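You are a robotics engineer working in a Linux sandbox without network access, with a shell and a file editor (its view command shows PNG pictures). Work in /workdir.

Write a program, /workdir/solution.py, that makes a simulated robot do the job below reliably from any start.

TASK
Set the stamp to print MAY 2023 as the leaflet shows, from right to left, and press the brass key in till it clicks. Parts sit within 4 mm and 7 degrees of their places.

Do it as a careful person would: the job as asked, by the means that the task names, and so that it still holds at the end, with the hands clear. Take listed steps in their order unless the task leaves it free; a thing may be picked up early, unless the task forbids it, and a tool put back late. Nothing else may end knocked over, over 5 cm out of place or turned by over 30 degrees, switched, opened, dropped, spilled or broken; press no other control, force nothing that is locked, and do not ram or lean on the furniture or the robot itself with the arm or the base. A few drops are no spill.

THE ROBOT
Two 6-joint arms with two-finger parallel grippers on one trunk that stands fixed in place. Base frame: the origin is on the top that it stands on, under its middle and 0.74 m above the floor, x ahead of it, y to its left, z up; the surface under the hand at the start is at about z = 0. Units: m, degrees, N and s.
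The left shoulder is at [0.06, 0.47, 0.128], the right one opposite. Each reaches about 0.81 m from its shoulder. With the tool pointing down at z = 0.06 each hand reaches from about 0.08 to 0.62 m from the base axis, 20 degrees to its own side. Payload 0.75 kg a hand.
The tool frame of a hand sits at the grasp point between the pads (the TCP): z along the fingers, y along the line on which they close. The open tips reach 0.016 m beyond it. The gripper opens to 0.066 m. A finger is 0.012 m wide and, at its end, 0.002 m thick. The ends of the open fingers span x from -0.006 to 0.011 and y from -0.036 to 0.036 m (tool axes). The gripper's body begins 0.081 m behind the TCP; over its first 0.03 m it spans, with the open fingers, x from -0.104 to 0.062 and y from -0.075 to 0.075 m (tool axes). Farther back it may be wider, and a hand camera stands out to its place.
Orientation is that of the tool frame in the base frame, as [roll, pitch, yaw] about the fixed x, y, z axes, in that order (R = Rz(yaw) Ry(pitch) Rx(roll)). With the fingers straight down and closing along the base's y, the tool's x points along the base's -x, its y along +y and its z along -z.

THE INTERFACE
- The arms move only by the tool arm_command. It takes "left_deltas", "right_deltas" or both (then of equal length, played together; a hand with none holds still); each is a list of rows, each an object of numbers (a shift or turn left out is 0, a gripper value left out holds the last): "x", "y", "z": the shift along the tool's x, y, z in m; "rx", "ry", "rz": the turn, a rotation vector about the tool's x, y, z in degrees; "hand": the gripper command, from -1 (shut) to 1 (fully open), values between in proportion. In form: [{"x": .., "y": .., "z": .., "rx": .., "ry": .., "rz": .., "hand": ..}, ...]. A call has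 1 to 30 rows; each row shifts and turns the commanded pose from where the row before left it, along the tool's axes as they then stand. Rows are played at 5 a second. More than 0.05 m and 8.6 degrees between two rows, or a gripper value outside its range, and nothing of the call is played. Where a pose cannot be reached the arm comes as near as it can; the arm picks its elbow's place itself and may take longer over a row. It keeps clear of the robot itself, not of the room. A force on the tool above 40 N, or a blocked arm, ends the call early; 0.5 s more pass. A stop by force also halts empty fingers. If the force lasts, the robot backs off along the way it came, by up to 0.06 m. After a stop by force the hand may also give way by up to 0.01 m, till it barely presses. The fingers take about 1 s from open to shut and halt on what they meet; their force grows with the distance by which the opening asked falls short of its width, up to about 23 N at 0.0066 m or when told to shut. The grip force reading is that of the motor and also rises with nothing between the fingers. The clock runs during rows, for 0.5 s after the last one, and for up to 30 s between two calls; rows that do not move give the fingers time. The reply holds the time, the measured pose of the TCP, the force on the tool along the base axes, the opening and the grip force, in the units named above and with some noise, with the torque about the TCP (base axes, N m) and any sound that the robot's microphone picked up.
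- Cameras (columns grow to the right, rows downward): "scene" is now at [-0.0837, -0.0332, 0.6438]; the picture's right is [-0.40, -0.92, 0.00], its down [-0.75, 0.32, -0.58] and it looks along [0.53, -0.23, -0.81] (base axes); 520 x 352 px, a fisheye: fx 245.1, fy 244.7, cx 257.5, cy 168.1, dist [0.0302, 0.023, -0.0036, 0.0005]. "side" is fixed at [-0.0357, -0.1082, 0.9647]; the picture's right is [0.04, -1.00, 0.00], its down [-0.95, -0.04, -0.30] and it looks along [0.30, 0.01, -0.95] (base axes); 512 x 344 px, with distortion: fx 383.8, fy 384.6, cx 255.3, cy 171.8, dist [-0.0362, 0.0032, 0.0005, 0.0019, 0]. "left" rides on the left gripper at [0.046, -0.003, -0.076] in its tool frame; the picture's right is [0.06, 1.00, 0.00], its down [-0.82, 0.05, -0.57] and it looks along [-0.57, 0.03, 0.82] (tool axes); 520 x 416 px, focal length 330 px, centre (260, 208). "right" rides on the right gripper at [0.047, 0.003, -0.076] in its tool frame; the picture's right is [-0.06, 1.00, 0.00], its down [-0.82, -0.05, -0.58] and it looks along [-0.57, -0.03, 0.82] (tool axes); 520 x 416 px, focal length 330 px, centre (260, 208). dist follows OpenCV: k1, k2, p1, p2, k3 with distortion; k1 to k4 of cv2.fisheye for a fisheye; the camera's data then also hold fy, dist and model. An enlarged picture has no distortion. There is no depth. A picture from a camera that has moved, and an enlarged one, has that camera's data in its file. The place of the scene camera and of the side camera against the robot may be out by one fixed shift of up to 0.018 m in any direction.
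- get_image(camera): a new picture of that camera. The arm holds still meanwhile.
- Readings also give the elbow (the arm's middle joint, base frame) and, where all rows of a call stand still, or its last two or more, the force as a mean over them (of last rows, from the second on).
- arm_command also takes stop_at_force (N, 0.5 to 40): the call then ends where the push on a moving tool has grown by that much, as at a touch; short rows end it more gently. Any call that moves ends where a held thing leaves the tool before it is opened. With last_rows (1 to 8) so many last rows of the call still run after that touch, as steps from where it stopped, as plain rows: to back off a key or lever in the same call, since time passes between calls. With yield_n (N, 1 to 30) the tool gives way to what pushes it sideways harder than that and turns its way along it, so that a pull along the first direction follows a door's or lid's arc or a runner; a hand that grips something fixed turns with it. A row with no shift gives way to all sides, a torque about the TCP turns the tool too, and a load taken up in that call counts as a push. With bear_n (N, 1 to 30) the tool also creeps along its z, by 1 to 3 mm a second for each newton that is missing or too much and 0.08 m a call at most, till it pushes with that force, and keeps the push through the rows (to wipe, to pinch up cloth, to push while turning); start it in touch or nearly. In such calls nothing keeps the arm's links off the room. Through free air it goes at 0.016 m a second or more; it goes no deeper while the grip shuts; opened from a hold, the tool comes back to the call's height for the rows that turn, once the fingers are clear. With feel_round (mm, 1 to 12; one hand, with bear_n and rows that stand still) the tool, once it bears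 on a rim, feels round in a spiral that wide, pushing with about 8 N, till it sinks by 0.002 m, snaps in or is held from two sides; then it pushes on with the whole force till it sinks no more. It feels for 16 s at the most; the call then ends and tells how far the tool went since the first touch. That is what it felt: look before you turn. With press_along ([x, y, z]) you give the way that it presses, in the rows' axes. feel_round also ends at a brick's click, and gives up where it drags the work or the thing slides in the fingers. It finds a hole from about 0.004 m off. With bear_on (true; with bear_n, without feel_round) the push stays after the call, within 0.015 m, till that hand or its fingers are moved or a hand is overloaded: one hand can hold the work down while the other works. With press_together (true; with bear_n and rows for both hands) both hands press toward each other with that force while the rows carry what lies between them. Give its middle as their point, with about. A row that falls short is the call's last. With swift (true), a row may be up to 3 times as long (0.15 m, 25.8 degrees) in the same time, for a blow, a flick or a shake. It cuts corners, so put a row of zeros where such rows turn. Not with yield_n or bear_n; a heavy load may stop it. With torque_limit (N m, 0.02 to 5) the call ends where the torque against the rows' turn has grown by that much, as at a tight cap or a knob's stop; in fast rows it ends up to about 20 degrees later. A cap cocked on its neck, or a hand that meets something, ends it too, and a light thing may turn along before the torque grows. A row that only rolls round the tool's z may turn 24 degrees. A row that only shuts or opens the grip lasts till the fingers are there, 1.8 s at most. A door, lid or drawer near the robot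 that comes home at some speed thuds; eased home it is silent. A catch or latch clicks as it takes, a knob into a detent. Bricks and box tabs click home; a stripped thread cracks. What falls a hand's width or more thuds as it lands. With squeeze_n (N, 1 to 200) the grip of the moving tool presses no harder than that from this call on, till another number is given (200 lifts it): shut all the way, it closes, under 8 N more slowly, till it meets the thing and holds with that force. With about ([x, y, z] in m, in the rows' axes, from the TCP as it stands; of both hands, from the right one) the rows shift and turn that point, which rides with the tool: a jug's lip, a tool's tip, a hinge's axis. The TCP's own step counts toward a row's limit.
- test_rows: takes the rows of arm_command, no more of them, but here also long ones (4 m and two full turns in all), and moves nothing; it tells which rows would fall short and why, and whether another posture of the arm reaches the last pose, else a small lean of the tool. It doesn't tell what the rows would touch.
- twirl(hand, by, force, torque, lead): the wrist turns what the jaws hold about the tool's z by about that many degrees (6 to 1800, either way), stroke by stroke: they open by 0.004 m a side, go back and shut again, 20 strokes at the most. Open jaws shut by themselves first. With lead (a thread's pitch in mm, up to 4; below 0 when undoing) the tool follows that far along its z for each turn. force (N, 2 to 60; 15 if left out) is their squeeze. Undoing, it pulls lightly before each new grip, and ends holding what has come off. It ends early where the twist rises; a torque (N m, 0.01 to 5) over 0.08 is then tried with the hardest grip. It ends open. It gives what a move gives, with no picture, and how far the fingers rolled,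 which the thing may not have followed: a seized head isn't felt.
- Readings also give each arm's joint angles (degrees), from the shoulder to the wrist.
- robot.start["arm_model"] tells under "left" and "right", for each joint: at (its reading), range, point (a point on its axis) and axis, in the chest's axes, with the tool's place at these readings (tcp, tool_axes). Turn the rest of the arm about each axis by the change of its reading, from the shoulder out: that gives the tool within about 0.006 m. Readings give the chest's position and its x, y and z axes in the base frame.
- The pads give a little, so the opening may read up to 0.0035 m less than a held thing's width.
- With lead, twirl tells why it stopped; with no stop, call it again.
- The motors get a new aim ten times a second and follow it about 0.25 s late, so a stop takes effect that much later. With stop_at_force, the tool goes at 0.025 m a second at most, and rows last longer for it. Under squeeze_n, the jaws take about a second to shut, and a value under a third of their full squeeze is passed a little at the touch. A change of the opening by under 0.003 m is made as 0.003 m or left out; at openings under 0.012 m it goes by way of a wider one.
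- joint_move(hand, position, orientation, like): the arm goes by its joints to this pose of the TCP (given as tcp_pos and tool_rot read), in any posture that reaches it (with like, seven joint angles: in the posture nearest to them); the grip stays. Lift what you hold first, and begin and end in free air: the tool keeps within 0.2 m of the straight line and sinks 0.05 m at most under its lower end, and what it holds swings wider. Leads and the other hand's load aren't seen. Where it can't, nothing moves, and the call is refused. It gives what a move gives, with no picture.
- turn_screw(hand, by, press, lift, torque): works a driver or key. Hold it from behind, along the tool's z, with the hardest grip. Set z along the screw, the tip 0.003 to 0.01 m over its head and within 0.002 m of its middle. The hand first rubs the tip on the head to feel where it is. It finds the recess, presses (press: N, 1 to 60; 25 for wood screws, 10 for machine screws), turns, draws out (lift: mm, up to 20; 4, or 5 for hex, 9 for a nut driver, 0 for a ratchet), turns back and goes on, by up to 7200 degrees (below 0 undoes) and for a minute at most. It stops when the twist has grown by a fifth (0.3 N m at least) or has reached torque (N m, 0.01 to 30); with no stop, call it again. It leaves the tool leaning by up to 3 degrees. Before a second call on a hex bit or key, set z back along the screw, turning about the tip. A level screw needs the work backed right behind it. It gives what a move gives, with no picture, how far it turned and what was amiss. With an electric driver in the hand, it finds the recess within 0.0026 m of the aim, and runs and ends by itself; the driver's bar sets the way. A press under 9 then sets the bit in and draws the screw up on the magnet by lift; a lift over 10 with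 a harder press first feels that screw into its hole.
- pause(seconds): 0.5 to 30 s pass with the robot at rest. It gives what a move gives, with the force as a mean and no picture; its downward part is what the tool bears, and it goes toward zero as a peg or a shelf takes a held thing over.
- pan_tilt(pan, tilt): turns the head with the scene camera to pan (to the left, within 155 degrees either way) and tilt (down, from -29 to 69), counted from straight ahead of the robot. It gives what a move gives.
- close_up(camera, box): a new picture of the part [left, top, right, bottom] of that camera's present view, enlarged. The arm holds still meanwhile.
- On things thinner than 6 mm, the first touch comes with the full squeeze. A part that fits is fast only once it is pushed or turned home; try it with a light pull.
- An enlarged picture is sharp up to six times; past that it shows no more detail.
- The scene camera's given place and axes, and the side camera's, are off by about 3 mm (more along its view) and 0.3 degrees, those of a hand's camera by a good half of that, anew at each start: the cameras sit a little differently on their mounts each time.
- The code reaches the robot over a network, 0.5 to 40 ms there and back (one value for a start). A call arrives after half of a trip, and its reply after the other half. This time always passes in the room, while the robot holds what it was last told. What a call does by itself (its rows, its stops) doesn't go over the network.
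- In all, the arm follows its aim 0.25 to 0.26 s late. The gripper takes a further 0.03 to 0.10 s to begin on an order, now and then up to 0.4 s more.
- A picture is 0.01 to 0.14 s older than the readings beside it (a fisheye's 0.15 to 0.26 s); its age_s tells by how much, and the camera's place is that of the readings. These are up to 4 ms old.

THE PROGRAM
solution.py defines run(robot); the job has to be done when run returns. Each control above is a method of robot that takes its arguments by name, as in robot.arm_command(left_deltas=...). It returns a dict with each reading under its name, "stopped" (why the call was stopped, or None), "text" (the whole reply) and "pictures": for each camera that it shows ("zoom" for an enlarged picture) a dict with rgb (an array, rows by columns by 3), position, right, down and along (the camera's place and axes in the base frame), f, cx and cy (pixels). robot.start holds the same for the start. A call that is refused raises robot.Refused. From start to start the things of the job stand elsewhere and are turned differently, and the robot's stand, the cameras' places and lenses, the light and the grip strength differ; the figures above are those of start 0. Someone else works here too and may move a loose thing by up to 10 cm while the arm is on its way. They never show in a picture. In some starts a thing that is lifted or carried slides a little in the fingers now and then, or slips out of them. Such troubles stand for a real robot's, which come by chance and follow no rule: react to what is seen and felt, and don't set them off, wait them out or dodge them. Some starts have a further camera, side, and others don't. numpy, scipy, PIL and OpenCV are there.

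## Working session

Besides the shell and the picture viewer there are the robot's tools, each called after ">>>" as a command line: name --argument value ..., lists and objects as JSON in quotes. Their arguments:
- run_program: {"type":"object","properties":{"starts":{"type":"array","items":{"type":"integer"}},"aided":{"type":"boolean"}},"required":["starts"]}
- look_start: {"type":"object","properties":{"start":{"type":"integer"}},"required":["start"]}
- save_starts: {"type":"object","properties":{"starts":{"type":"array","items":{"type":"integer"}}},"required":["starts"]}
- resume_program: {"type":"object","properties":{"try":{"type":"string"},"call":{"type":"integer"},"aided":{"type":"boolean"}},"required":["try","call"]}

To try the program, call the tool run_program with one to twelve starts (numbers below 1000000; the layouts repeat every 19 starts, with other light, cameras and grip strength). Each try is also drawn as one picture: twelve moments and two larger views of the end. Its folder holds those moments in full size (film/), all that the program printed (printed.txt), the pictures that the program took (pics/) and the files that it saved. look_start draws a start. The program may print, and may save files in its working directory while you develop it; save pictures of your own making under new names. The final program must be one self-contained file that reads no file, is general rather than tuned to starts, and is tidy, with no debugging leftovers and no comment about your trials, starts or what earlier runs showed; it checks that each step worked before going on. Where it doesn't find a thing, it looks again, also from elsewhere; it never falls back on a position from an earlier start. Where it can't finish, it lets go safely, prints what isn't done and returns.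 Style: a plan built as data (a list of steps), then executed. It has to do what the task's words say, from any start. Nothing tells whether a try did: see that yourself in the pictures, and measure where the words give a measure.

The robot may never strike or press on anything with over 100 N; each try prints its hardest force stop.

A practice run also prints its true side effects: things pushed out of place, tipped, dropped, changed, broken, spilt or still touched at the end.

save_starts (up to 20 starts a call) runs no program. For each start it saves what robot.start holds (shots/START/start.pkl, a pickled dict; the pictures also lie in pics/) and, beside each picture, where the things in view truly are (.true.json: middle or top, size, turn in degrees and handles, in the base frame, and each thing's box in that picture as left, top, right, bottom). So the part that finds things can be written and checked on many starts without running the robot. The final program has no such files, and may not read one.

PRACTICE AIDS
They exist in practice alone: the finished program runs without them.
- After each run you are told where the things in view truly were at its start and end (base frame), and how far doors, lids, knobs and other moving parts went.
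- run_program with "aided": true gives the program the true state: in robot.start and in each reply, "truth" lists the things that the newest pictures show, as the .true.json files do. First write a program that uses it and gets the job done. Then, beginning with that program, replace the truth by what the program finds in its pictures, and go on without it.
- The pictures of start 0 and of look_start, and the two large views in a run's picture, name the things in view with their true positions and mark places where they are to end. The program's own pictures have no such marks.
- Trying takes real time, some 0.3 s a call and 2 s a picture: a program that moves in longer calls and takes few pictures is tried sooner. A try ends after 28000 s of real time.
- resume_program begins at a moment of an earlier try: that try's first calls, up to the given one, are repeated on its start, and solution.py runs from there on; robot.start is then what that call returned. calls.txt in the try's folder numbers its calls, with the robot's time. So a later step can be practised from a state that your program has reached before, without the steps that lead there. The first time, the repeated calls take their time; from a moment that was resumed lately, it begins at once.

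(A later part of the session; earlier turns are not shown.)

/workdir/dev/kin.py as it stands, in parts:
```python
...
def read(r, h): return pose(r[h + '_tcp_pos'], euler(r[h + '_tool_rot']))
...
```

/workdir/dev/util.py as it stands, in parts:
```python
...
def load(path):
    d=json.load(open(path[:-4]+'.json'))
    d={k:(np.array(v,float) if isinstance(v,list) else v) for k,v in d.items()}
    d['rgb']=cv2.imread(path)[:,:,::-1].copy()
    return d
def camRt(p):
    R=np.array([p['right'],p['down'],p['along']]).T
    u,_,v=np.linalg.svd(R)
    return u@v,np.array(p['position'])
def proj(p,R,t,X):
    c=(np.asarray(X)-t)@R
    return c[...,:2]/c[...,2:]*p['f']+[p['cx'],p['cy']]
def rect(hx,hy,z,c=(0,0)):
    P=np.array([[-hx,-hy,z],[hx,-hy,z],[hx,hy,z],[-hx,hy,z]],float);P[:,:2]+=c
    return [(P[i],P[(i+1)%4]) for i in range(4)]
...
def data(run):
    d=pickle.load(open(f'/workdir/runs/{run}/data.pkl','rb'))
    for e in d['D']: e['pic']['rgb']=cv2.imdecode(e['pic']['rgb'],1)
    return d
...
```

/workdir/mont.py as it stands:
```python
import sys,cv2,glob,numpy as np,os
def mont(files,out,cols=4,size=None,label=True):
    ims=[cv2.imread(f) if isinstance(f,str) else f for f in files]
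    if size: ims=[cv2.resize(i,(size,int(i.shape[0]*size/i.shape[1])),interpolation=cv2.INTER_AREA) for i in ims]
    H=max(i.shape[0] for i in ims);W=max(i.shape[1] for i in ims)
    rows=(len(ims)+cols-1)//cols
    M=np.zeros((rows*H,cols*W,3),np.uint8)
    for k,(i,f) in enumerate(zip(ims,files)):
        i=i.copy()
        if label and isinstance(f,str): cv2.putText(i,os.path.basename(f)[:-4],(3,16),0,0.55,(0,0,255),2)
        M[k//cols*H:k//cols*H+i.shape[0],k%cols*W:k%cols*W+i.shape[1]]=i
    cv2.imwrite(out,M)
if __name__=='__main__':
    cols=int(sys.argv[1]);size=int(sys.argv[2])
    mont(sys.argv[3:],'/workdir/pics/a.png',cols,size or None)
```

>>> run_program --starts '[4]' --aided true

```text
start 4: the program ran to its end; ended at 7 s after 200 calls; force stops 0; side effects: none; picture: runs/012_start4/film.png
truly, at the start (base frame, m): letter m block middle [0.096, -0.048, 0.027], turned 137.0 degrees; letter a block middle [0.282, -0.141, 0.027], turned 53.0 degrees; letter y block middle [0.225, -0.264, 0.027], turned -57.0 degrees; blank spacer middle [0.083, -0.095, 0.025], turned -136.0 degrees; figure two block middle [0.254, -0.09, 0.027], turned -176.0 degrees; figure zero block middle [0.251, -0.016, 0.027], turned 24.0 degrees; figure two block middle [0.274, 0.029, 0.027], turned 8.0 degrees; figure three block middle [0.215, 0.016, 0.027], turned -46.0 degrees; locking key middle [0.308, -0.191, 0.011], turned -10.0 degrees; letter j block middle [0.24, -0.205, 0.027], turned -89.0 degrees; letter n block middle [0.18, -0.205, 0.027], turned -91.0 degrees; cloth middle [0.286, 0.725, 0.019], its own corners [[0.366, 0.715, 0.001], [0.322, 0.634, 0.003], [0.178, 0.659, 0.022], [0.311, 0.782, 0.003]], 23% lying open; stamp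 leaflet middle [0.452, -0.059, 0.133], turned -93.0 degrees; figure four block middle [0.18, 0.21, 0.027], turned -92.0 degrees; letter u block middle [0.12, 0.21, 0.027], turned -88.0 degrees; type holder middle [0.15, -0.025, 0.03], turned -90.0 degrees
truly, at the end (base frame, m): letter m block middle [0.096, -0.048, 0.027], turned 137.0 degrees; letter a block middle [0.282, -0.141, 0.027], turned 53.0 degrees; letter y block middle [0.225, -0.264, 0.027], turned -57.0 degrees; blank spacer middle [0.083, -0.095, 0.025], turned -136.0 degrees; figure two block middle [0.254, -0.09, 0.027], turned -176.0 degrees; figure zero block middle [0.251, -0.016, 0.027], turned 24.0 degrees; figure two block middle [0.274, 0.029, 0.027], turned 8.0 degrees; figure three block middle [0.215, 0.016, 0.027], turned -46.0 degrees; locking key middle [0.308, -0.191, 0.011], turned -10.0 degrees; letter j block middle [0.24, -0.205, 0.027], turned -89.0 degrees; letter n block middle [0.18, -0.205, 0.027], turned -91.0 degrees; stamp leaflet middle [0.452, -0.059, 0.133], turned -93.0 degrees; typesetting slate middle [0.18, -0.025, 0.011], turned -90.0 degrees; type holder middle [0.15, -0.025, 0.03], turned -90.0 degrees; figure four block middle [0.18, 0.21, 0.027], turned -92.0 degrees; letter u block middle [0.12, 0.21, 0.027], turned -88.0 degrees
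```

```bash
cd /workdir; python3 - <<'E'
import pickle,re
L,st=pickle.load(open('runs/012_start4/log.pkl','rb'))
print('y                   ',' '.join('%5d'%(r[4]*1000) for r in L[:11]))
for i in range(0,len(L),11):
    row=L[i:i+11]
    o=[]
    for *_,t in row:
        if 'every' in t: o.append('   ok')
        elif 'row 1' in t: o.append('    -')
        else:
            m=re.search(r'short by ([\d.]+)',t); o.append('%s%4d'%('b' if 'body' in t else 'j' if 'joint' in t else '?',float(m.group(1))*1000))
    print('%3d %3d %4d z%.2f  '%row[0][:4],' '.join(o))
print(set(re.sub(r'[-\d.]+','N',t)[:110] for *_,t in L))
E
```

```text
y                      100    50     0   -50  -100  -150  -200  -250  -300  -350  -400
  0   0  -90 z0.02   b 193 b 181 b 171 b 159 b 147 b 135 b 123 b 112 b 102 b 185 b 228
  0   0  -90 z0.06       - b 181 b 171 b 159 b 147 b 135 b 123 b 112 b 102 b 129 b 215
  0   0  -90 z0.12       - b 183 b 171 b 159 b 147 b 135 b 123 b 112 b 102 b  90 b 125
  0   0  -90 z0.20       -     - b 171 b 159 b 147 b 135 b 123 b 112 b 102 b  90 b  79
  0   0 -150 z0.02   b 193 b 182 b 171 b 159 b 147 b 135 b 123 b 113 b 100 b 158 b 174
  0   0 -150 z0.10       - b 182 b 171 b 159 b 147 b 135 b 123 b 113 b 100 b 130 b 160
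 25   0  -90 z0.02   b 174 b 162 b 151 b 139 b 127 b 115 b 103 b  92 b 157 b 225 b 244
 25   0  -90 z0.10   b 174 b 162 b 151 b 139 b 127 b 115 b 103 b  92 b  82 b  70 b 191
-25   0  -90 z0.02       -     - b 190 b 178 b 166 b 154 b 143 b 132 b 120 b 109 b 217
-25   0  -90 z0.10       -     - b 190 b 178 b 166 b 156 b 143 b 132 b 120 b 109 b 190
  0  15  -90 z0.02       - b 130 b 118 b 106 b  95 b  84 b  72 b  60 b  50 b 169 b 213
  0  15  -90 z0.10       - b 130 b 118 b 106 b  95 b  84 b  72 b  60 b  50 b  38 b 133
  0  30  -90 z0.02       - b  83 b  92 b  72 b  49 b  37 b  24 b  12    ok b 136 b 198
  0  30  -90 z0.10       - b  83 b  71 b  59 b  49 b  37 b  24 b  14    ok b  31 b 141
  0 -20  -90 z0.02       -     - b 239 b 227 b 216 b 204 b 192 b 180 b 169 b 198 b 266
  0 -20  -90 z0.10       -     - b 239 b 227 b 216 b 204 b 192 b 180 b 169 b 157 b 197
 45   0  -90 z0.02   b 160 b 148 b 137 b 126 b 114 b 102 b  92 b  80 b 205 b 243 b 244
 45   0  -90 z0.10   b 160 b 148 b 137 b 126 b 114 b 102 b  92 b  80 b  68 b 163 b 187
{'right hand would fall short: row N, N (row N: the arm is stretched; short by N m and N degrees; no clear postu', 'every row is in reach', 'right hand would fall short: row N, N (row N: joint N at its end (N is at the shoulder); short by N m and N de', "right hand would fall short: row N, N (row N: the arm would meet the robot's body; short by N m and N degrees;", "right hand would fall short: row N (row N: the arm would meet the robot's body; short by N m and N degrees; no"}
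```

```bash
cd /workdir
cd dev; cat > edge0.py <<'E'
from util import *
from scipy.optimize import least_squares
from scipy.ndimage import map_coordinates
def feats(p,s=0.8):
    L=np.log(cv2.GaussianBlur(p['rgb'].astype(np.float32),(0,0),s)+8)
    return dict(c=L[...,0]-L[...,2],l=cv2.GaussianBlur(p['rgb'].astype(np.float32),(0,0),s).mean(2)/128)
def search(F,uv,n,rng,pol):
    s=np.arange(-rng-1,rng+1.01,0.5)
    P=uv[:,None]+s[None,:,None]*n[:,None]
    v=map_coordinates(F,[P[...,1],P[...,0]],order=1,mode='nearest')
    g=(v[:,2:]-v[:,:-2]); g=g*pol if pol else np.abs(g); s=s[1:-1]
    k=g[:,1:-1].argmax(1)+1;i=np.arange(len(k))
    a,b,c=g[i,k-1],g[i,k],g[i,k+1]
    d=s[k]+0.25*(a-c)/np.minimum(a-2*b+c,-1e-6)
    return d,np.where((b>=a)&(b>=c),b,0)
def move(R,t,x): return Rot.from_rotvec(x[:3]).as_matrix()@R,t+x[3:6]
def rectify(p,R,t,z,c,hx,hy,res):
    X,Y=np.meshgrid(np.arange(hx,-hx-1e-9,-res),np.arange(hy,-hy-1e-9,-res),indexing='ij')
    uv=proj(p,R,t,np.stack([X+c[0],Y+c[1],X*0+z],-1)).astype(np.float32)
    return cv2.remap(p['rgb'],uv[...,0],uv[...,1],cv2.INTER_CUBIC)
def slate_fit(tiles,S):
    R,t=camRt(tiles[0]);Fs=[feats(p) for p in tiles]
    for rng in (40,12,4,3):
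        obs=[]
        for p,F in zip(tiles,Fs):
            for k,(a,b) in enumerate(rect(.11,.27,.014,S)):
                a=a.copy();b=b.copy()
                if k==3: a[2]=b[2]=0
                X=a+np.linspace(.02,.98,60)[:,None]*(b-a);uv=proj(p,R,t,X);d=proj(p,R,t,X+(b-a)*1e-3)-uv
                n=np.stack([-d[:,1],d[:,0]],1);n/=np.linalg.norm(n,axis=1)[:,None]
                m=(uv.min(1)>3)&(uv.max(1)<516)
                if m.sum()<2: continue
                dd,g=search(F['c'],uv[m],n[m],rng,1)
                ok=g>0.05
                obs.append((p,X[m][ok],(uv[m]+dd[:,None]*n[m])[ok],n[m][ok]))
        f=lambda x: np.concatenate([((proj(p,*move(R,t,x),X)-u)*n).sum(1) for p,X,u,n in obs])
        r=least_squares(f,np.zeros(6),loss='cauchy',f_scale=max(0.5,rng/8),x_scale=0.001);R,t=move(R,t,r.x)
    return R,t,np.median(np.abs(r.fun)),len(r.fun)
def slate_of(d): return np.array([t for t in d['truth'] if 'four' in t['name']][0]['centre'])[:2]-[0,0.235]
if __name__=='__main__':
    ims=[]
    for run in ('010_start14','010_start17','010_start2'):
        d=data(run);S=slate_of(d);tiles=[e['pic'] for e in d['D'] if e['tag']=='tile']
        R,t,m,n=slate_fit(tiles,S);R0,t0=camRt(tiles[0])
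        print(run,(t-t0).round(4),Rot.from_matrix(R@R0.T).as_rotvec(degrees=True).round(2),m,n,[round(p['f']) for p in tiles])
        if run=='010_start14':
          for z in (0.014,0.022,0.045):
            a=[rectify(p,R,t,z,S-[0.03 if z>0.015 else -0.05,0],0.035,0.09,0.0001) for p in (tiles[1],tiles[2])]
            im=np.hstack([a[0][:,:900],a[1][:,900:]])[:,:,::-1].copy()
            for k in range(0,1801,100): cv2.line(im,(k,345),(k,355),(0,255,0),1)
            for k in range(50,701,100): cv2.line(im,(895,k),(905,k),(0,255,0),1)
            ims.append(im[50:650])
    mont(ims,'/workdir/pics/a.png',1,900)
E
python3 edge0.py
```

```text
010_start14 [-0.0166 -0.0081 -0.0026] [ 0.04 -0.35  0.1 ] 0.21816036517385817 350 [1384, 1477, 1412, 1227, 1320, 1436, 1355, 1126]
010_start17 [-0.0094 -0.0091 -0.0045] [-0.05 -0.4  -0.14] 0.2171221356490722 343 [1335, 1464, 1448, 1284, 1255, 1422, 1403, 1196]
010_start2 [-0.0117 -0.0124 -0.0175] [ 0.3  -0.77  0.26] 0.3243714493369062 376 [1318, 1434, 1420, 1271, 1322, 1464, 1448, 1263]
```

View /workdir/pics/a.png

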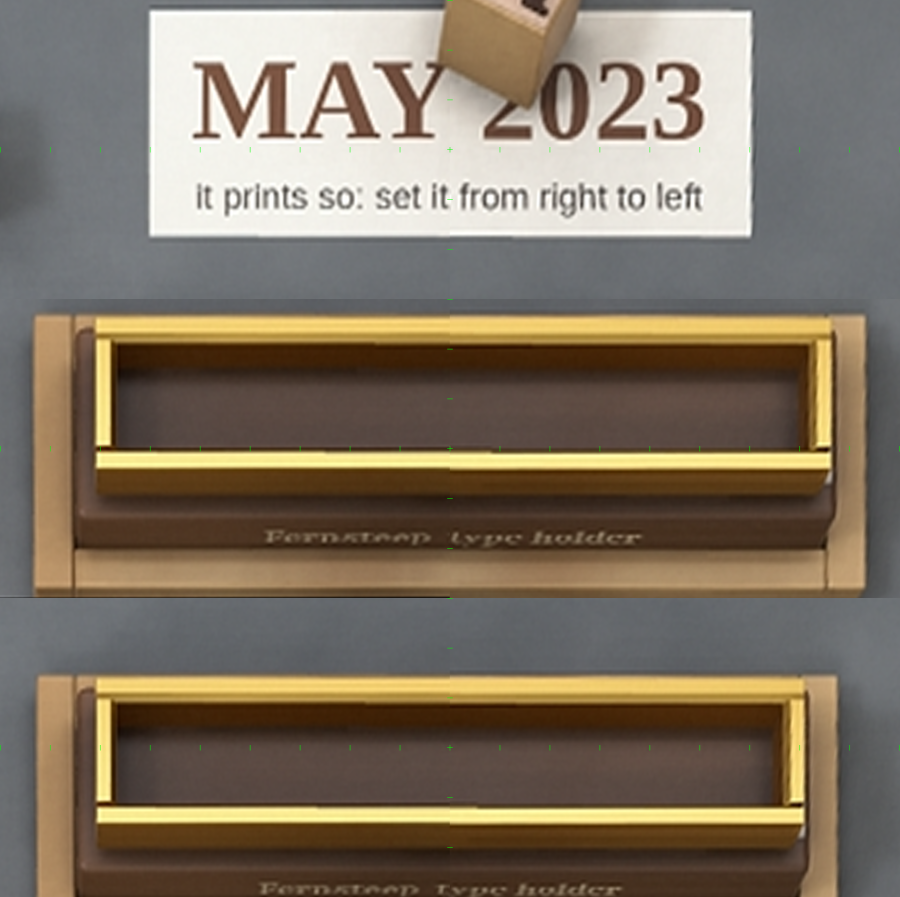

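```bash
cd /workdir/dev; cat > p1_geometry.py <<'E'
# ---------------------------------------------------------------- geometry

MM = 0.001
DEG = np.pi / 180
X, Y, Z = np.eye(3)


def pose(place=(0, 0, 0), axes=None):
    T = np.eye(4)
    T[:3, 3] = place
    if axes is not None:
        T[:3, :3] = axes
    return T


def turn(vector):
    return cv2.Rodrigues(np.array(vector, float))[0]


def turn_vector(R):
    return Rotation.from_matrix(R).as_rotvec()


def inverse(T):
    return pose(-T[:3, :3].T @ T[:3, 3], T[:3, :3].T)


def carry(T, points):
    return np.asarray(points) @ T[:3, :3].T + T[:3, 3]


def shifted(T, by):
    return pose(T[:3, 3] + by, T[:3, :3])


def nudged(T, twist):
    """T shifted, and turned about its own origin, along the outer axes."""
    return pose(T[:3, 3] + twist[:3], turn(twist[3:]) @ T[:3, :3])


def twist_between(A, B):
    """The twist that nudges A to B."""
    return np.r_[B[:3, 3] - A[:3, 3], turn_vector(B[:3, :3] @ A[:3, :3].T)]


def unit(v):
    return v / np.maximum(np.linalg.norm(v, axis=-1, keepdims=True), 1e-12)


def lever(offset):
    """Takes a twist about one point to the same twist about a point at this offset."""
    A = np.eye(6)
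    A[:3, 3:] = np.cross(np.eye(3), offset).T
    return A


def spread(mm, degrees):
    """Covariance of a twist from its standard deviations."""
    return np.diag(np.r_[np.ones(3) * mm * MM, np.ones(3) * degrees * DEG] ** 2)


class Box:
    def __init__(self, T, size):
        self.T, self.half = T, np.array(size, float) / 2

    def distance(self, points):
        """Signed distance of points from the box."""
        d = np.abs(carry(inverse(self.T), points)) - self.half
        return np.linalg.norm(np.maximum(d, 0), axis=-1) + np.minimum(d.max(-1), 0)

    def hides(self, eye, points, grow=-0.4 * MM):
        """Which points lie behind or in the box, seen from the eye."""
        back = inverse(self.T)
        origin = carry(back, eye)
        rays = carry(back, points) - origin
        rays[np.abs(rays) < 1e-9] = 1e-9
        a, b = (-self.half - grow - origin) / rays, (self.half + grow - origin) / rays
        enter, leave = np.minimum(a, b).max(-1), np.maximum(a, b).min(-1)
        return (enter < leave) & (enter < 1) & (leave > 0)

    def corners(self):
        return carry(self.T, np.array(list(itertools.product((-1, 1), repeat=3))) * self.half)


def slab(x, y, z, T=np.eye(4)):
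    """The box that spans these ranges (in mm) of the frame T."""
    span = np.array([x, y, z], float) * MM
    return Box(T @ pose(span.mean(1)), np.abs(span[:, 1] - span[:, 0]))
E
cat > p0_head.py <<'E'
"""Sets the month stamp to MAY 2023, from right to left, and locks it with the brass key."""
import itertools
from collections import namedtuple

import cv2
import numpy as np
from scipy.spatial.transform import Rotation


E
cat > p2_view.py <<'E'


# ---------------------------------------------------------------- pictures and edge fitting

ANY, WARMER, BRIGHTER = 0, 1, 2     # what lies on an edge's inner side, if that is known
Edges = namedtuple("Edges", "points along kind")
Fit = namedtuple("Fit", "T information support")


def edges_of(segments, step):
    """Samples segments (start, end, kind); the inner side is on the left, seen from outside."""
    points, along, kind = [], [], []
    for a, b, k in segments:
        n = max(2, round(np.linalg.norm(b - a) / step))
        points.append(a + ((np.arange(n) + 0.7) / (n + 0.4))[:, None] * (b - a))
        along.append(np.tile(unit(b - a), (n, 1)))
        kind.append(np.full(n, k))
    return Edges(np.vstack(points), np.vstack(along), np.concatenate(kind))


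def only(edges, keep):
    return Edges(*(a[keep] for a in edges))


class View:
    """A picture without distortion, and the pose T of its camera."""

    def __init__(self, picture, T=None):
        self.rgb = np.asarray(picture["rgb"])
        self.f = picture["f"]
        self.centre = np.array([picture["cx"], picture["cy"]]) - 0.5
        self.size = np.array(self.rgb.shape[1::-1])
        self.T = camera_pose(picture) if T is None else T
        self.log = np.log(cv2.GaussianBlur(self.rgb.astype(np.float32), (0, 0), 0.9) + 25)
        self.blind = np.zeros(self.rgb.shape[:2], np.uint8)

    @property
    def eye(self):
        return self.T[:3, 3]

    def depth(self, points):
        return (np.asarray(points) - self.eye) @ self.T[:3, 2]

    def project(self, points):
        c = (np.asarray(points) - self.eye) @ self.T[:3, :3]
        return c[..., :2] / np.maximum(c[..., 2:], 1e-3) * self.f + self.centre

    def on_level(self, pixels, z):
        """Where the rays of these pixels meet the height z."""
        c = (np.asarray(pixels, float) - self.centre) / self.f
        rays = c @ self.T[:3, :2].T + self.T[:3, 2]
        return self.eye + rays * ((z - self.eye[2]) / np.minimum(rays[..., 2:], -1e-3))

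    def shows(self, pixels, border=3):
        inside = ((pixels >= border) & (pixels < self.size - 1 - border)).all(-1)
        at = np.clip(np.round(pixels), 0, self.size - 1).astype(int)
        return inside & (self.blind[at[..., 1], at[..., 0]] == 0)

    def sample(self, pixels, image=None):
        grid = np.asarray(pixels, np.float32)
        image = self.log if image is None else image
        flat = grid.reshape(-1, grid.shape[-2], 2)
        values = cv2.remap(image, flat, None, cv2.INTER_LINEAR, borderMode=cv2.BORDER_REPLICATE)
        return values.reshape(grid.shape[:-1] + image.shape[2:])

    def trace(self, T, edges, screens=()):
        """The edges of a thing at T that show: the edges, their places, pixels and inward normals."""
        points = carry(T, edges.points)
        pixels = self.project(points)
        keep = self.shows(pixels) & (self.depth(points) > 0.02)
        for box in screens:
            keep[keep] = ~box.hides(self.eye, points[keep])
        edges, points, pixels = only(edges, keep), points[keep], pixels[keep]
        d = unit(self.project(points + 1e-4 * edges.along @ T[:3, :3].T) - pixels)
        return edges, points, pixels, np.stack([d[:, 1], -d[:, 0]], 1)

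    def contrast(self, pixels, normals, kind, offsets):
        """Edge strength across each normal, at these offsets from its pixel."""
        at = pixels[:, None] + offsets[:, None] * normals[:, None]
        step = self.sample(at + normals[:, None]) - self.sample(at - normals[:, None])
        choices = [np.linalg.norm(step, axis=-1) / 1.7, step[..., 0] - step[..., 2], step.mean(-1)]
        return np.maximum(np.choose(kind[:, None], choices), 0)

    def nearest_edges(self, pixels, normals, kind, reach):
        """Offset and strength of the best edge along each normal; near ones are favoured."""
        step = max(0.5, reach / 20)
        offsets = np.arange(-reach - step, reach + 1.5 * step, step)
        g = self.contrast(pixels, normals, kind, offsets)
        a, b, c = g[:, :-2], g[:, 1:-1], g[:, 2:]
        merit = np.where((b >= a) & (b > c), np.sqrt(b), 0) * np.exp(-(offsets[1:-1] / reach) ** 2)
        at = np.arange(len(g)), merit.argmax(1)
        a, b, c = a[at], b[at], c[at]
        offset = offsets[1:-1][at[1]] + 0.5 * step * np.clip((a - c) / np.minimum(a - 2 * b + c, -1e-6), -1, 1)
        return offset, np.where(merit[at] > 0, b, 0)


def camera_pose(picture):
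    axes = np.array([picture["right"], picture["down"], picture["along"]]).T
    return pose(picture["position"], Rotation.from_matrix(axes).as_matrix())


def align(views, T, model, covariance, reaches, faint=0.04):
    """Moves a thing from the pose T until its edges lie on those in the pictures.

    model(view, T) gives its edges and what may hide them; covariance is that of T, as a twist.
    """
    start, prior = T, np.linalg.inv(covariance)
    information, support = np.zeros((6, 6)), 0.0
    for reach in reaches:
        rows, misses, weights = [], [], []
        for view in views:
            edges, points, pixels, normals = view.trace(T, *model(view, T))
            if len(points) == 0:
                continue
            offset, strength = view.nearest_edges(pixels, normals, edges.kind, reach)
            slant = ((pixels - view.centre) * normals).sum(1) / view.f
            g = np.c_[normals, -slant] @ view.T[:3, :3].T * (view.f / view.depth(points))[:, None]
            rows.append(np.c_[g, np.cross(points - T[:3, 3], g)])
            misses.append(offset)
            weights.append(np.clip(strength / faint - 0.5, 0, 1))
        if not rows:
            break
        J, miss, weight = np.vstack(rows), np.concatenate(misses), np.concatenate(weights)
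        scale, twist = max(0.6, reach / 4), np.zeros(6)
        for width in (3 * scale, 2 * scale, scale, scale, scale):
            w = weight / (1 + ((miss - J @ twist) / width) ** 2) ** 2 / (2 * scale) ** 2
            information = (J.T * w) @ J
            twist = np.linalg.solve(information + prior, (J.T * w) @ miss - prior @ twist_between(start, T))
        support = np.mean(weight * (np.abs(miss - J @ twist) < 2 * scale))
        T = nudged(T, twist)
    return Fit(T, information, support)


def best_shift(view, T, model, reach):
    """The shift in the picture, up to reach pixels, at which a thing's edges match best."""
    edges, _, pixels, normals = view.trace(T, *model(view, T))
    if len(pixels) == 0:
        return np.zeros(2)
    offsets = np.arange(-1.5 * reach, 1.5 * reach + 1)
    g = np.minimum(view.contrast(pixels, normals, edges.kind, offsets), 0.2)
    g = cv2.GaussianBlur(g, (0, 1), max(1.0, reach / 15))
    steps = np.linspace(-reach, reach, 41)
    shifts = np.stack(np.meshgrid(steps, steps), -1).reshape(-1, 2)
    at = np.round(normals @ shifts.T - offsets[0]).astype(int)
    score = np.take_along_axis(g, at, 1).sum(0) * (1 - 0.1 * (shifts ** 2).sum(1) / reach ** 2)
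    return shifts[score.argmax()]
E
cat > ba.py <<'E'
from util import *
from scipy.optimize import least_squares
exec(open('p0_head.py').read()+open('p1_geometry.py').read()+open('p2_view.py').read())
G=dict(sx=110,sy=270,lx0=62.5,lx1=107.5,ly=60,cx=27.3,cy=83.3,cz=22,rx=14.6,ry=70.8,tx=11.6,ty=67.9,ix=10.5,iy=66.8,iz=44,fz=36,ez=45)
def ring(x0,x1,hy,z,k):
    P=np.array([[x0,-hy,z],[x1,-hy,z],[x1,hy,z],[x0,hy,z]])*MM
    return [(P[i],P[(i+1)%4],k) for i in range(4)]
def outline(x0,x1,hy,z0,z1,eye,flip):
    o=[]
    for (a,b,k),(c,d,_) in zip(ring(x0,x1,hy,z1,WARMER),ring(x0,x1,hy,z0,WARMER)):
        if np.cross(b-a,eye-a)[2]<0: a,b=c,d
        o.append((b,a,k) if flip else (a,b,k))
    return o
def segs(g,eye,fine):
    s=outline(30-g['sx'],30+g['sx'],g['sy'],0,14,eye,True)+ring(g['lx0'],g['lx1'],g['ly'],14.2,BRIGHTER)+outline(-g['cx'],g['cx'],g['cy'],14,g['cz'],eye,False)
    if fine:
        s+=ring(-g['rx'],g['rx'],g['ry'],45,ANY)+ring(-g['tx'],g['tx'],g['ty'],45,ANY)
    if fine>1:
        s+=ring(-g['ix'],g['ix'],g['iy'],g['iz'],ANY)+ring(-g['ix'],g['ix'],g['iy'],g['fz'],ANY)+ring(-g['cx'],g['cx'],g['cy'],g['cz'],ANY)
    return s
def screens(g,T):
    return [slab((-19,19),(-75,75),(14,g['fz']-.5),T)]+[slab((s*g['ix'],s*g['rx']),(-g['ry'],g['ry']),(30,44),T) for s in(1,-1)]+[slab((-12,12),(s*g['iy'],s*g['ry']),(30,44),T) for s in(1,-1)]+[slab((s*g['tx'],s*g['rx']),(-g['ry'],g['ry']),(30,45),T) for s in(1,-1)]
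def model(fine,step=0.004):
    return lambda v,T:(edges_of(segs(G,carry(inverse(T),v.eye),fine),step),screens(G,T))
def finger_mask(v):
    d=(cv2.GaussianBlur(v.rgb,(0,0),1.5).max(2)<75).astype(np.uint8); d=cv2.morphologyEx(d,cv2.MORPH_OPEN,np.ones((9,9)))
    v.blind=cv2.dilate(d,np.ones((13,13)))
def locate(v,H):
    T=pose([H[0],H[1],0]);T0=v.T.copy()
    s=best_shift(v,T,model(0),50*v.f/330)
    v.T=v.T@pose(axes=turn([s[1]/v.f,-s[0]/v.f,0]))
    A=lever(T[:3,3]-v.eye);C=A@spread(10,4)@A.T
    f=align([v],T,model(0),C,np.array([16,10,6,4])*v.f/330)
    f=align([v],f.T,model(1),C,np.array([3,2,2])*v.f/330)
    v.T=T@inverse(f.T)@v.T
    return f,T0
def show(v,T,mdl,s=1):
    im=cv2.resize(v.rgb[:,:,::-1],None,fx=s,fy=s,interpolation=cv2.INTER_CUBIC).copy()
    for p in v.trace(T,*mdl(v,T))[2]: cv2.circle(im,tuple(np.round(((p+.5)*s-.5)*16).astype(int)),14,(0,255,0),-1,cv2.LINE_AA,4)
    return im
if __name__=='__main__':
    V=[]
    np.set_printoptions(precision=2,suppress=True,linewidth=150)
    for run in ('010_start14','010_start17','010_start2'):
        d=data(run);H=np.array([t for t in d['truth'] if 'four' in t['name']][0]['centre'])[:2]-[0.03,0.235]
        for e in d['D']:
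            if e['tag']=='holder':
                v=View(e['pic']);finger_mask(v);f,T0=locate(v,H);V.append((v,H))
                print(run,twist_between(T0,v.T)*([1000]*3+[57.3]*3),round(f.support,2),e['read']['right_tcp_pos'])
    for n in (5,11,17,22):
        v=View(load('/workdir/runs/003_start0/pics/%03d_right.png'%n));finger_mask(v);H=np.array([.3,-.075]);f,T0=locate(v,H);V.append((v,H))
        print(n,twist_between(T0,v.T)*([1000]*3+[57.3]*3),round(f.support,2))
        V.append((View(load('/workdir/runs/003_start0/pics/%03d_zoom.png'%(n+1)),v.T),H))
    pickle.dump([(v.__dict__,H) for v,H in V],open('ba.pkl','wb'))
    mont([show(v,pose([*H,0]),model(2)) for v,H in V[1:3]+V[-8:-2]],'/workdir/pics/a.png',4)
E
python3 ba.py
```

```text
010_start14 [ 2.79 -7.03  1.82 -0.31  2.64 -0.65] 0.94 [0.1994, -0.1391, 0.1553]
010_start14 [ 2.91 -7.07  1.41 -0.33  2.63 -1.2 ] 0.86 [0.2005, -0.1356, 0.0842]
010_start14 [ 2.94 -6.85  1.83 -0.37  2.63 -0.95] 0.92 [0.1991, -0.1382, 0.1145]
010_start14 [ 4.24 -7.35  2.   -0.58  2.52 -0.83] 0.9 [0.2, -0.0288, 0.0787]
010_start14 [ 2.78 -4.83  2.73 -0.44  2.34 -0.68] 0.95 [0.1807, -0.0757, 0.1151]
010_start17 [ 2.51  0.69  0.28 -1.63 -3.88  1.18] 0.9 [0.1992, -0.0889, 0.1555]
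010_start17 [ 2.89 -0.13 -0.18 -1.41 -3.49  1.9 ] 0.86 [0.1997, -0.0857, 0.0843]
010_start17 [ 2.84  0.36  0.14 -1.51 -3.72  1.66] 0.9 [0.199, -0.0879, 0.1107]
010_start17 [-0.64 -3.2  -2.61  3.47 -4.02 -1.65] 0.36 [0.2001, 0.022, 0.0786]
010_start17 [-0.08 -1.15 -4.86 -1.4  -4.04  1.46] 0.95 [0.1803, -0.0261, 0.1098]
010_start2 [ 0.9   5.32  0.52 -1.46 -2.71  4.92] 0.93 [0.2995, -0.0891, 0.1545]
010_start2 [ 1.63  5.5  -0.29 -1.2  -2.45  5.55] 0.92 [0.3006, -0.0863, 0.083]
010_start2 [ 1.51  5.36 -0.28 -1.18 -2.39  5.29] 0.93 [0.299, -0.0883, 0.1075]
010_start2 [-1.    5.82 -0.22 -1.09 -2.68  4.76] 0.92 [0.3001, 0.022, 0.0774]
010_start2 [-2.67  1.53 -3.52 -1.04 -3.04  4.93] 0.93 [0.2785, -0.0249, 0.1071]
5 [-2.94  5.06 -3.49  0.57 -2.11 -1.5 ] 0.91
11 [-3.47 -6.39 -2.13  0.86 -1.59 -1.44] 0.66
17 [-4.09  4.1  -1.98  0.18 -1.85 -1.46] 0.92
22 [-3.34  3.86 -0.99  0.19 -1.87 -1.32] 0.96
```

View /workdir/pics/a.png

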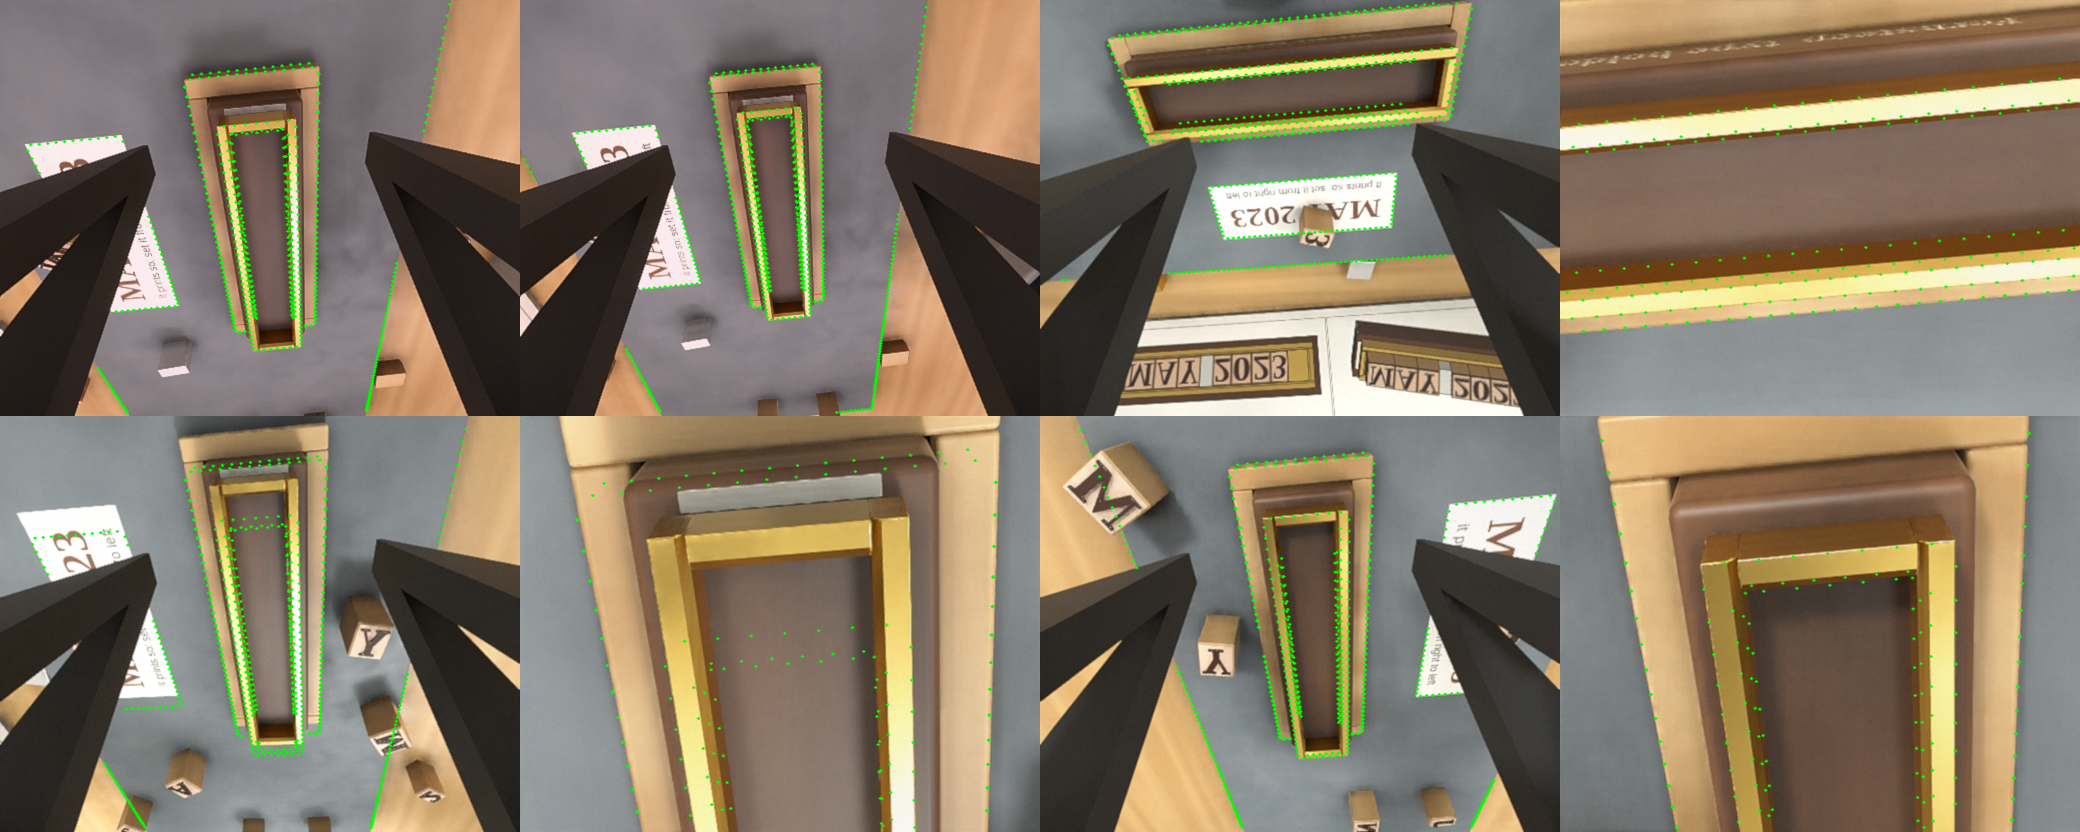

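```bash
cd /workdir/dev; cat > ba2.py <<'E'
from ba import *
np.set_printoptions(precision=2,suppress=True,linewidth=150)
V=[]
for k,(d,H) in enumerate(pickle.load(open('ba.pkl','rb'))):
    if k in (8,17,18): continue
    v=View.__new__(View);v.__dict__=d;V.append((v,pose([*H,0])))
G['fz']=38.5
keys=[k for k in G if k not in('sx','sy','ez')]
def pts(g,eye,N):
    return np.vstack([a+((np.arange(n)+0.7)/(n+0.4))[:,None]*(b-a) for (a,b,k),n in zip(segs(g,eye,2),N)])
for it in range(8):
    obs=[]
    for v,T in V:
        eye=carry(inverse(T),v.eye);S=segs(G,eye,2);N=[max(2,round(np.linalg.norm(b-a)/0.002)) for a,b,k in S]
        E=edges_of(S,0.002);idx=np.arange(len(E.kind))
        e,P,px,n=v.trace(T,Edges(E.points,E.along,idx),screens(G,T));idx=e.kind
        off,g=v.nearest_edges(px,n,E.kind[idx],(2.5 if it<4 else 1.5)*v.f/330)
        m=g>0.04;obs.append((v,T,eye,N,idx[m],(px+off[:,None]*n)[m],n[m]))
    def res(o,g,tw):
        v,T,eye,N,idx,px,n=o
        return ((v.project(carry(nudged(T,tw),pts(g,eye,N)[idx]))-px)*n).sum(1)
    R=[];J=[];nv=len(V)
    for i,o in enumerate(obs):
        r0=res(o,G,np.zeros(6));j=np.zeros((len(r0),len(keys)+6*nv))
        for a,k in enumerate(keys): j[:,a]=(res(o,{**G,k:G[k]+.01},np.zeros(6))-r0)/.01
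        for a in range(6): j[:,len(keys)+6*i+a]=(res(o,G,np.eye(6)[a]*1e-5)-r0)/1e-2
        R.append(r0);J.append(j)
    R=np.concatenate(R);J=np.vstack(J);x=np.zeros(J.shape[1])
    for _ in range(5):
        w=1/(1+((R+J@x)/0.6)**2)**2;x=-np.linalg.solve((J.T*w)@J+1e-2*np.eye(len(x)),(J.T*w)@R)
    for a,k in enumerate(keys): G[k]+=x[a]
    for i,(v,T) in enumerate(V): v.T=T@inverse(nudged(T,x[len(keys)+6*i:][:6]*1e-3))@v.T
    if it%3==1: print(np.median(np.abs(R)),{k:round(float(G[k]),2) for k in keys})
mont([show(v,T,model(2,0.001),2)[100:600,100:1000] for v,T in (V[-3],)]+[show(v,T,model(2,0.001),2)[332:832,100:1000] for v,T in (V[-1],)],'/workdir/pics/a.png',2)
E
python3 ba2.py
```

```text
0.27526612507574566 {'lx0': 62.6, 'lx1': 108.32, 'ly': 60.7, 'cx': 27.61, 'cy': 83.76, 'cz': 21.77, 'rx': 14.71, 'ry': 71.39, 'tx': 11.34, 'ty': 68.36, 'ix': 10.48, 'iy': 66.96, 'iz': 42.64, 'fz': 40.34}
0.25307419151067745 {'lx0': 62.6, 'lx1': 108.32, 'ly': 60.7, 'cx': 27.62, 'cy': 83.75, 'cz': 21.76, 'rx': 14.73, 'ry': 71.39, 'tx': 11.32, 'ty': 68.36, 'ix': 10.43, 'iy': 66.95, 'iz': 42.65, 'fz': 42.65}
0.2494759905880149 {'lx0': 62.6, 'lx1': 108.33, 'ly': 60.7, 'cx': 27.6, 'cy': 83.74, 'cz': 21.75, 'rx': 14.74, 'ry': 71.38, 'tx': 11.32, 'ty': 68.36, 'ix': 10.4, 'iy': 66.96, 'iz': 42.69, 'fz': 42.69}
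```

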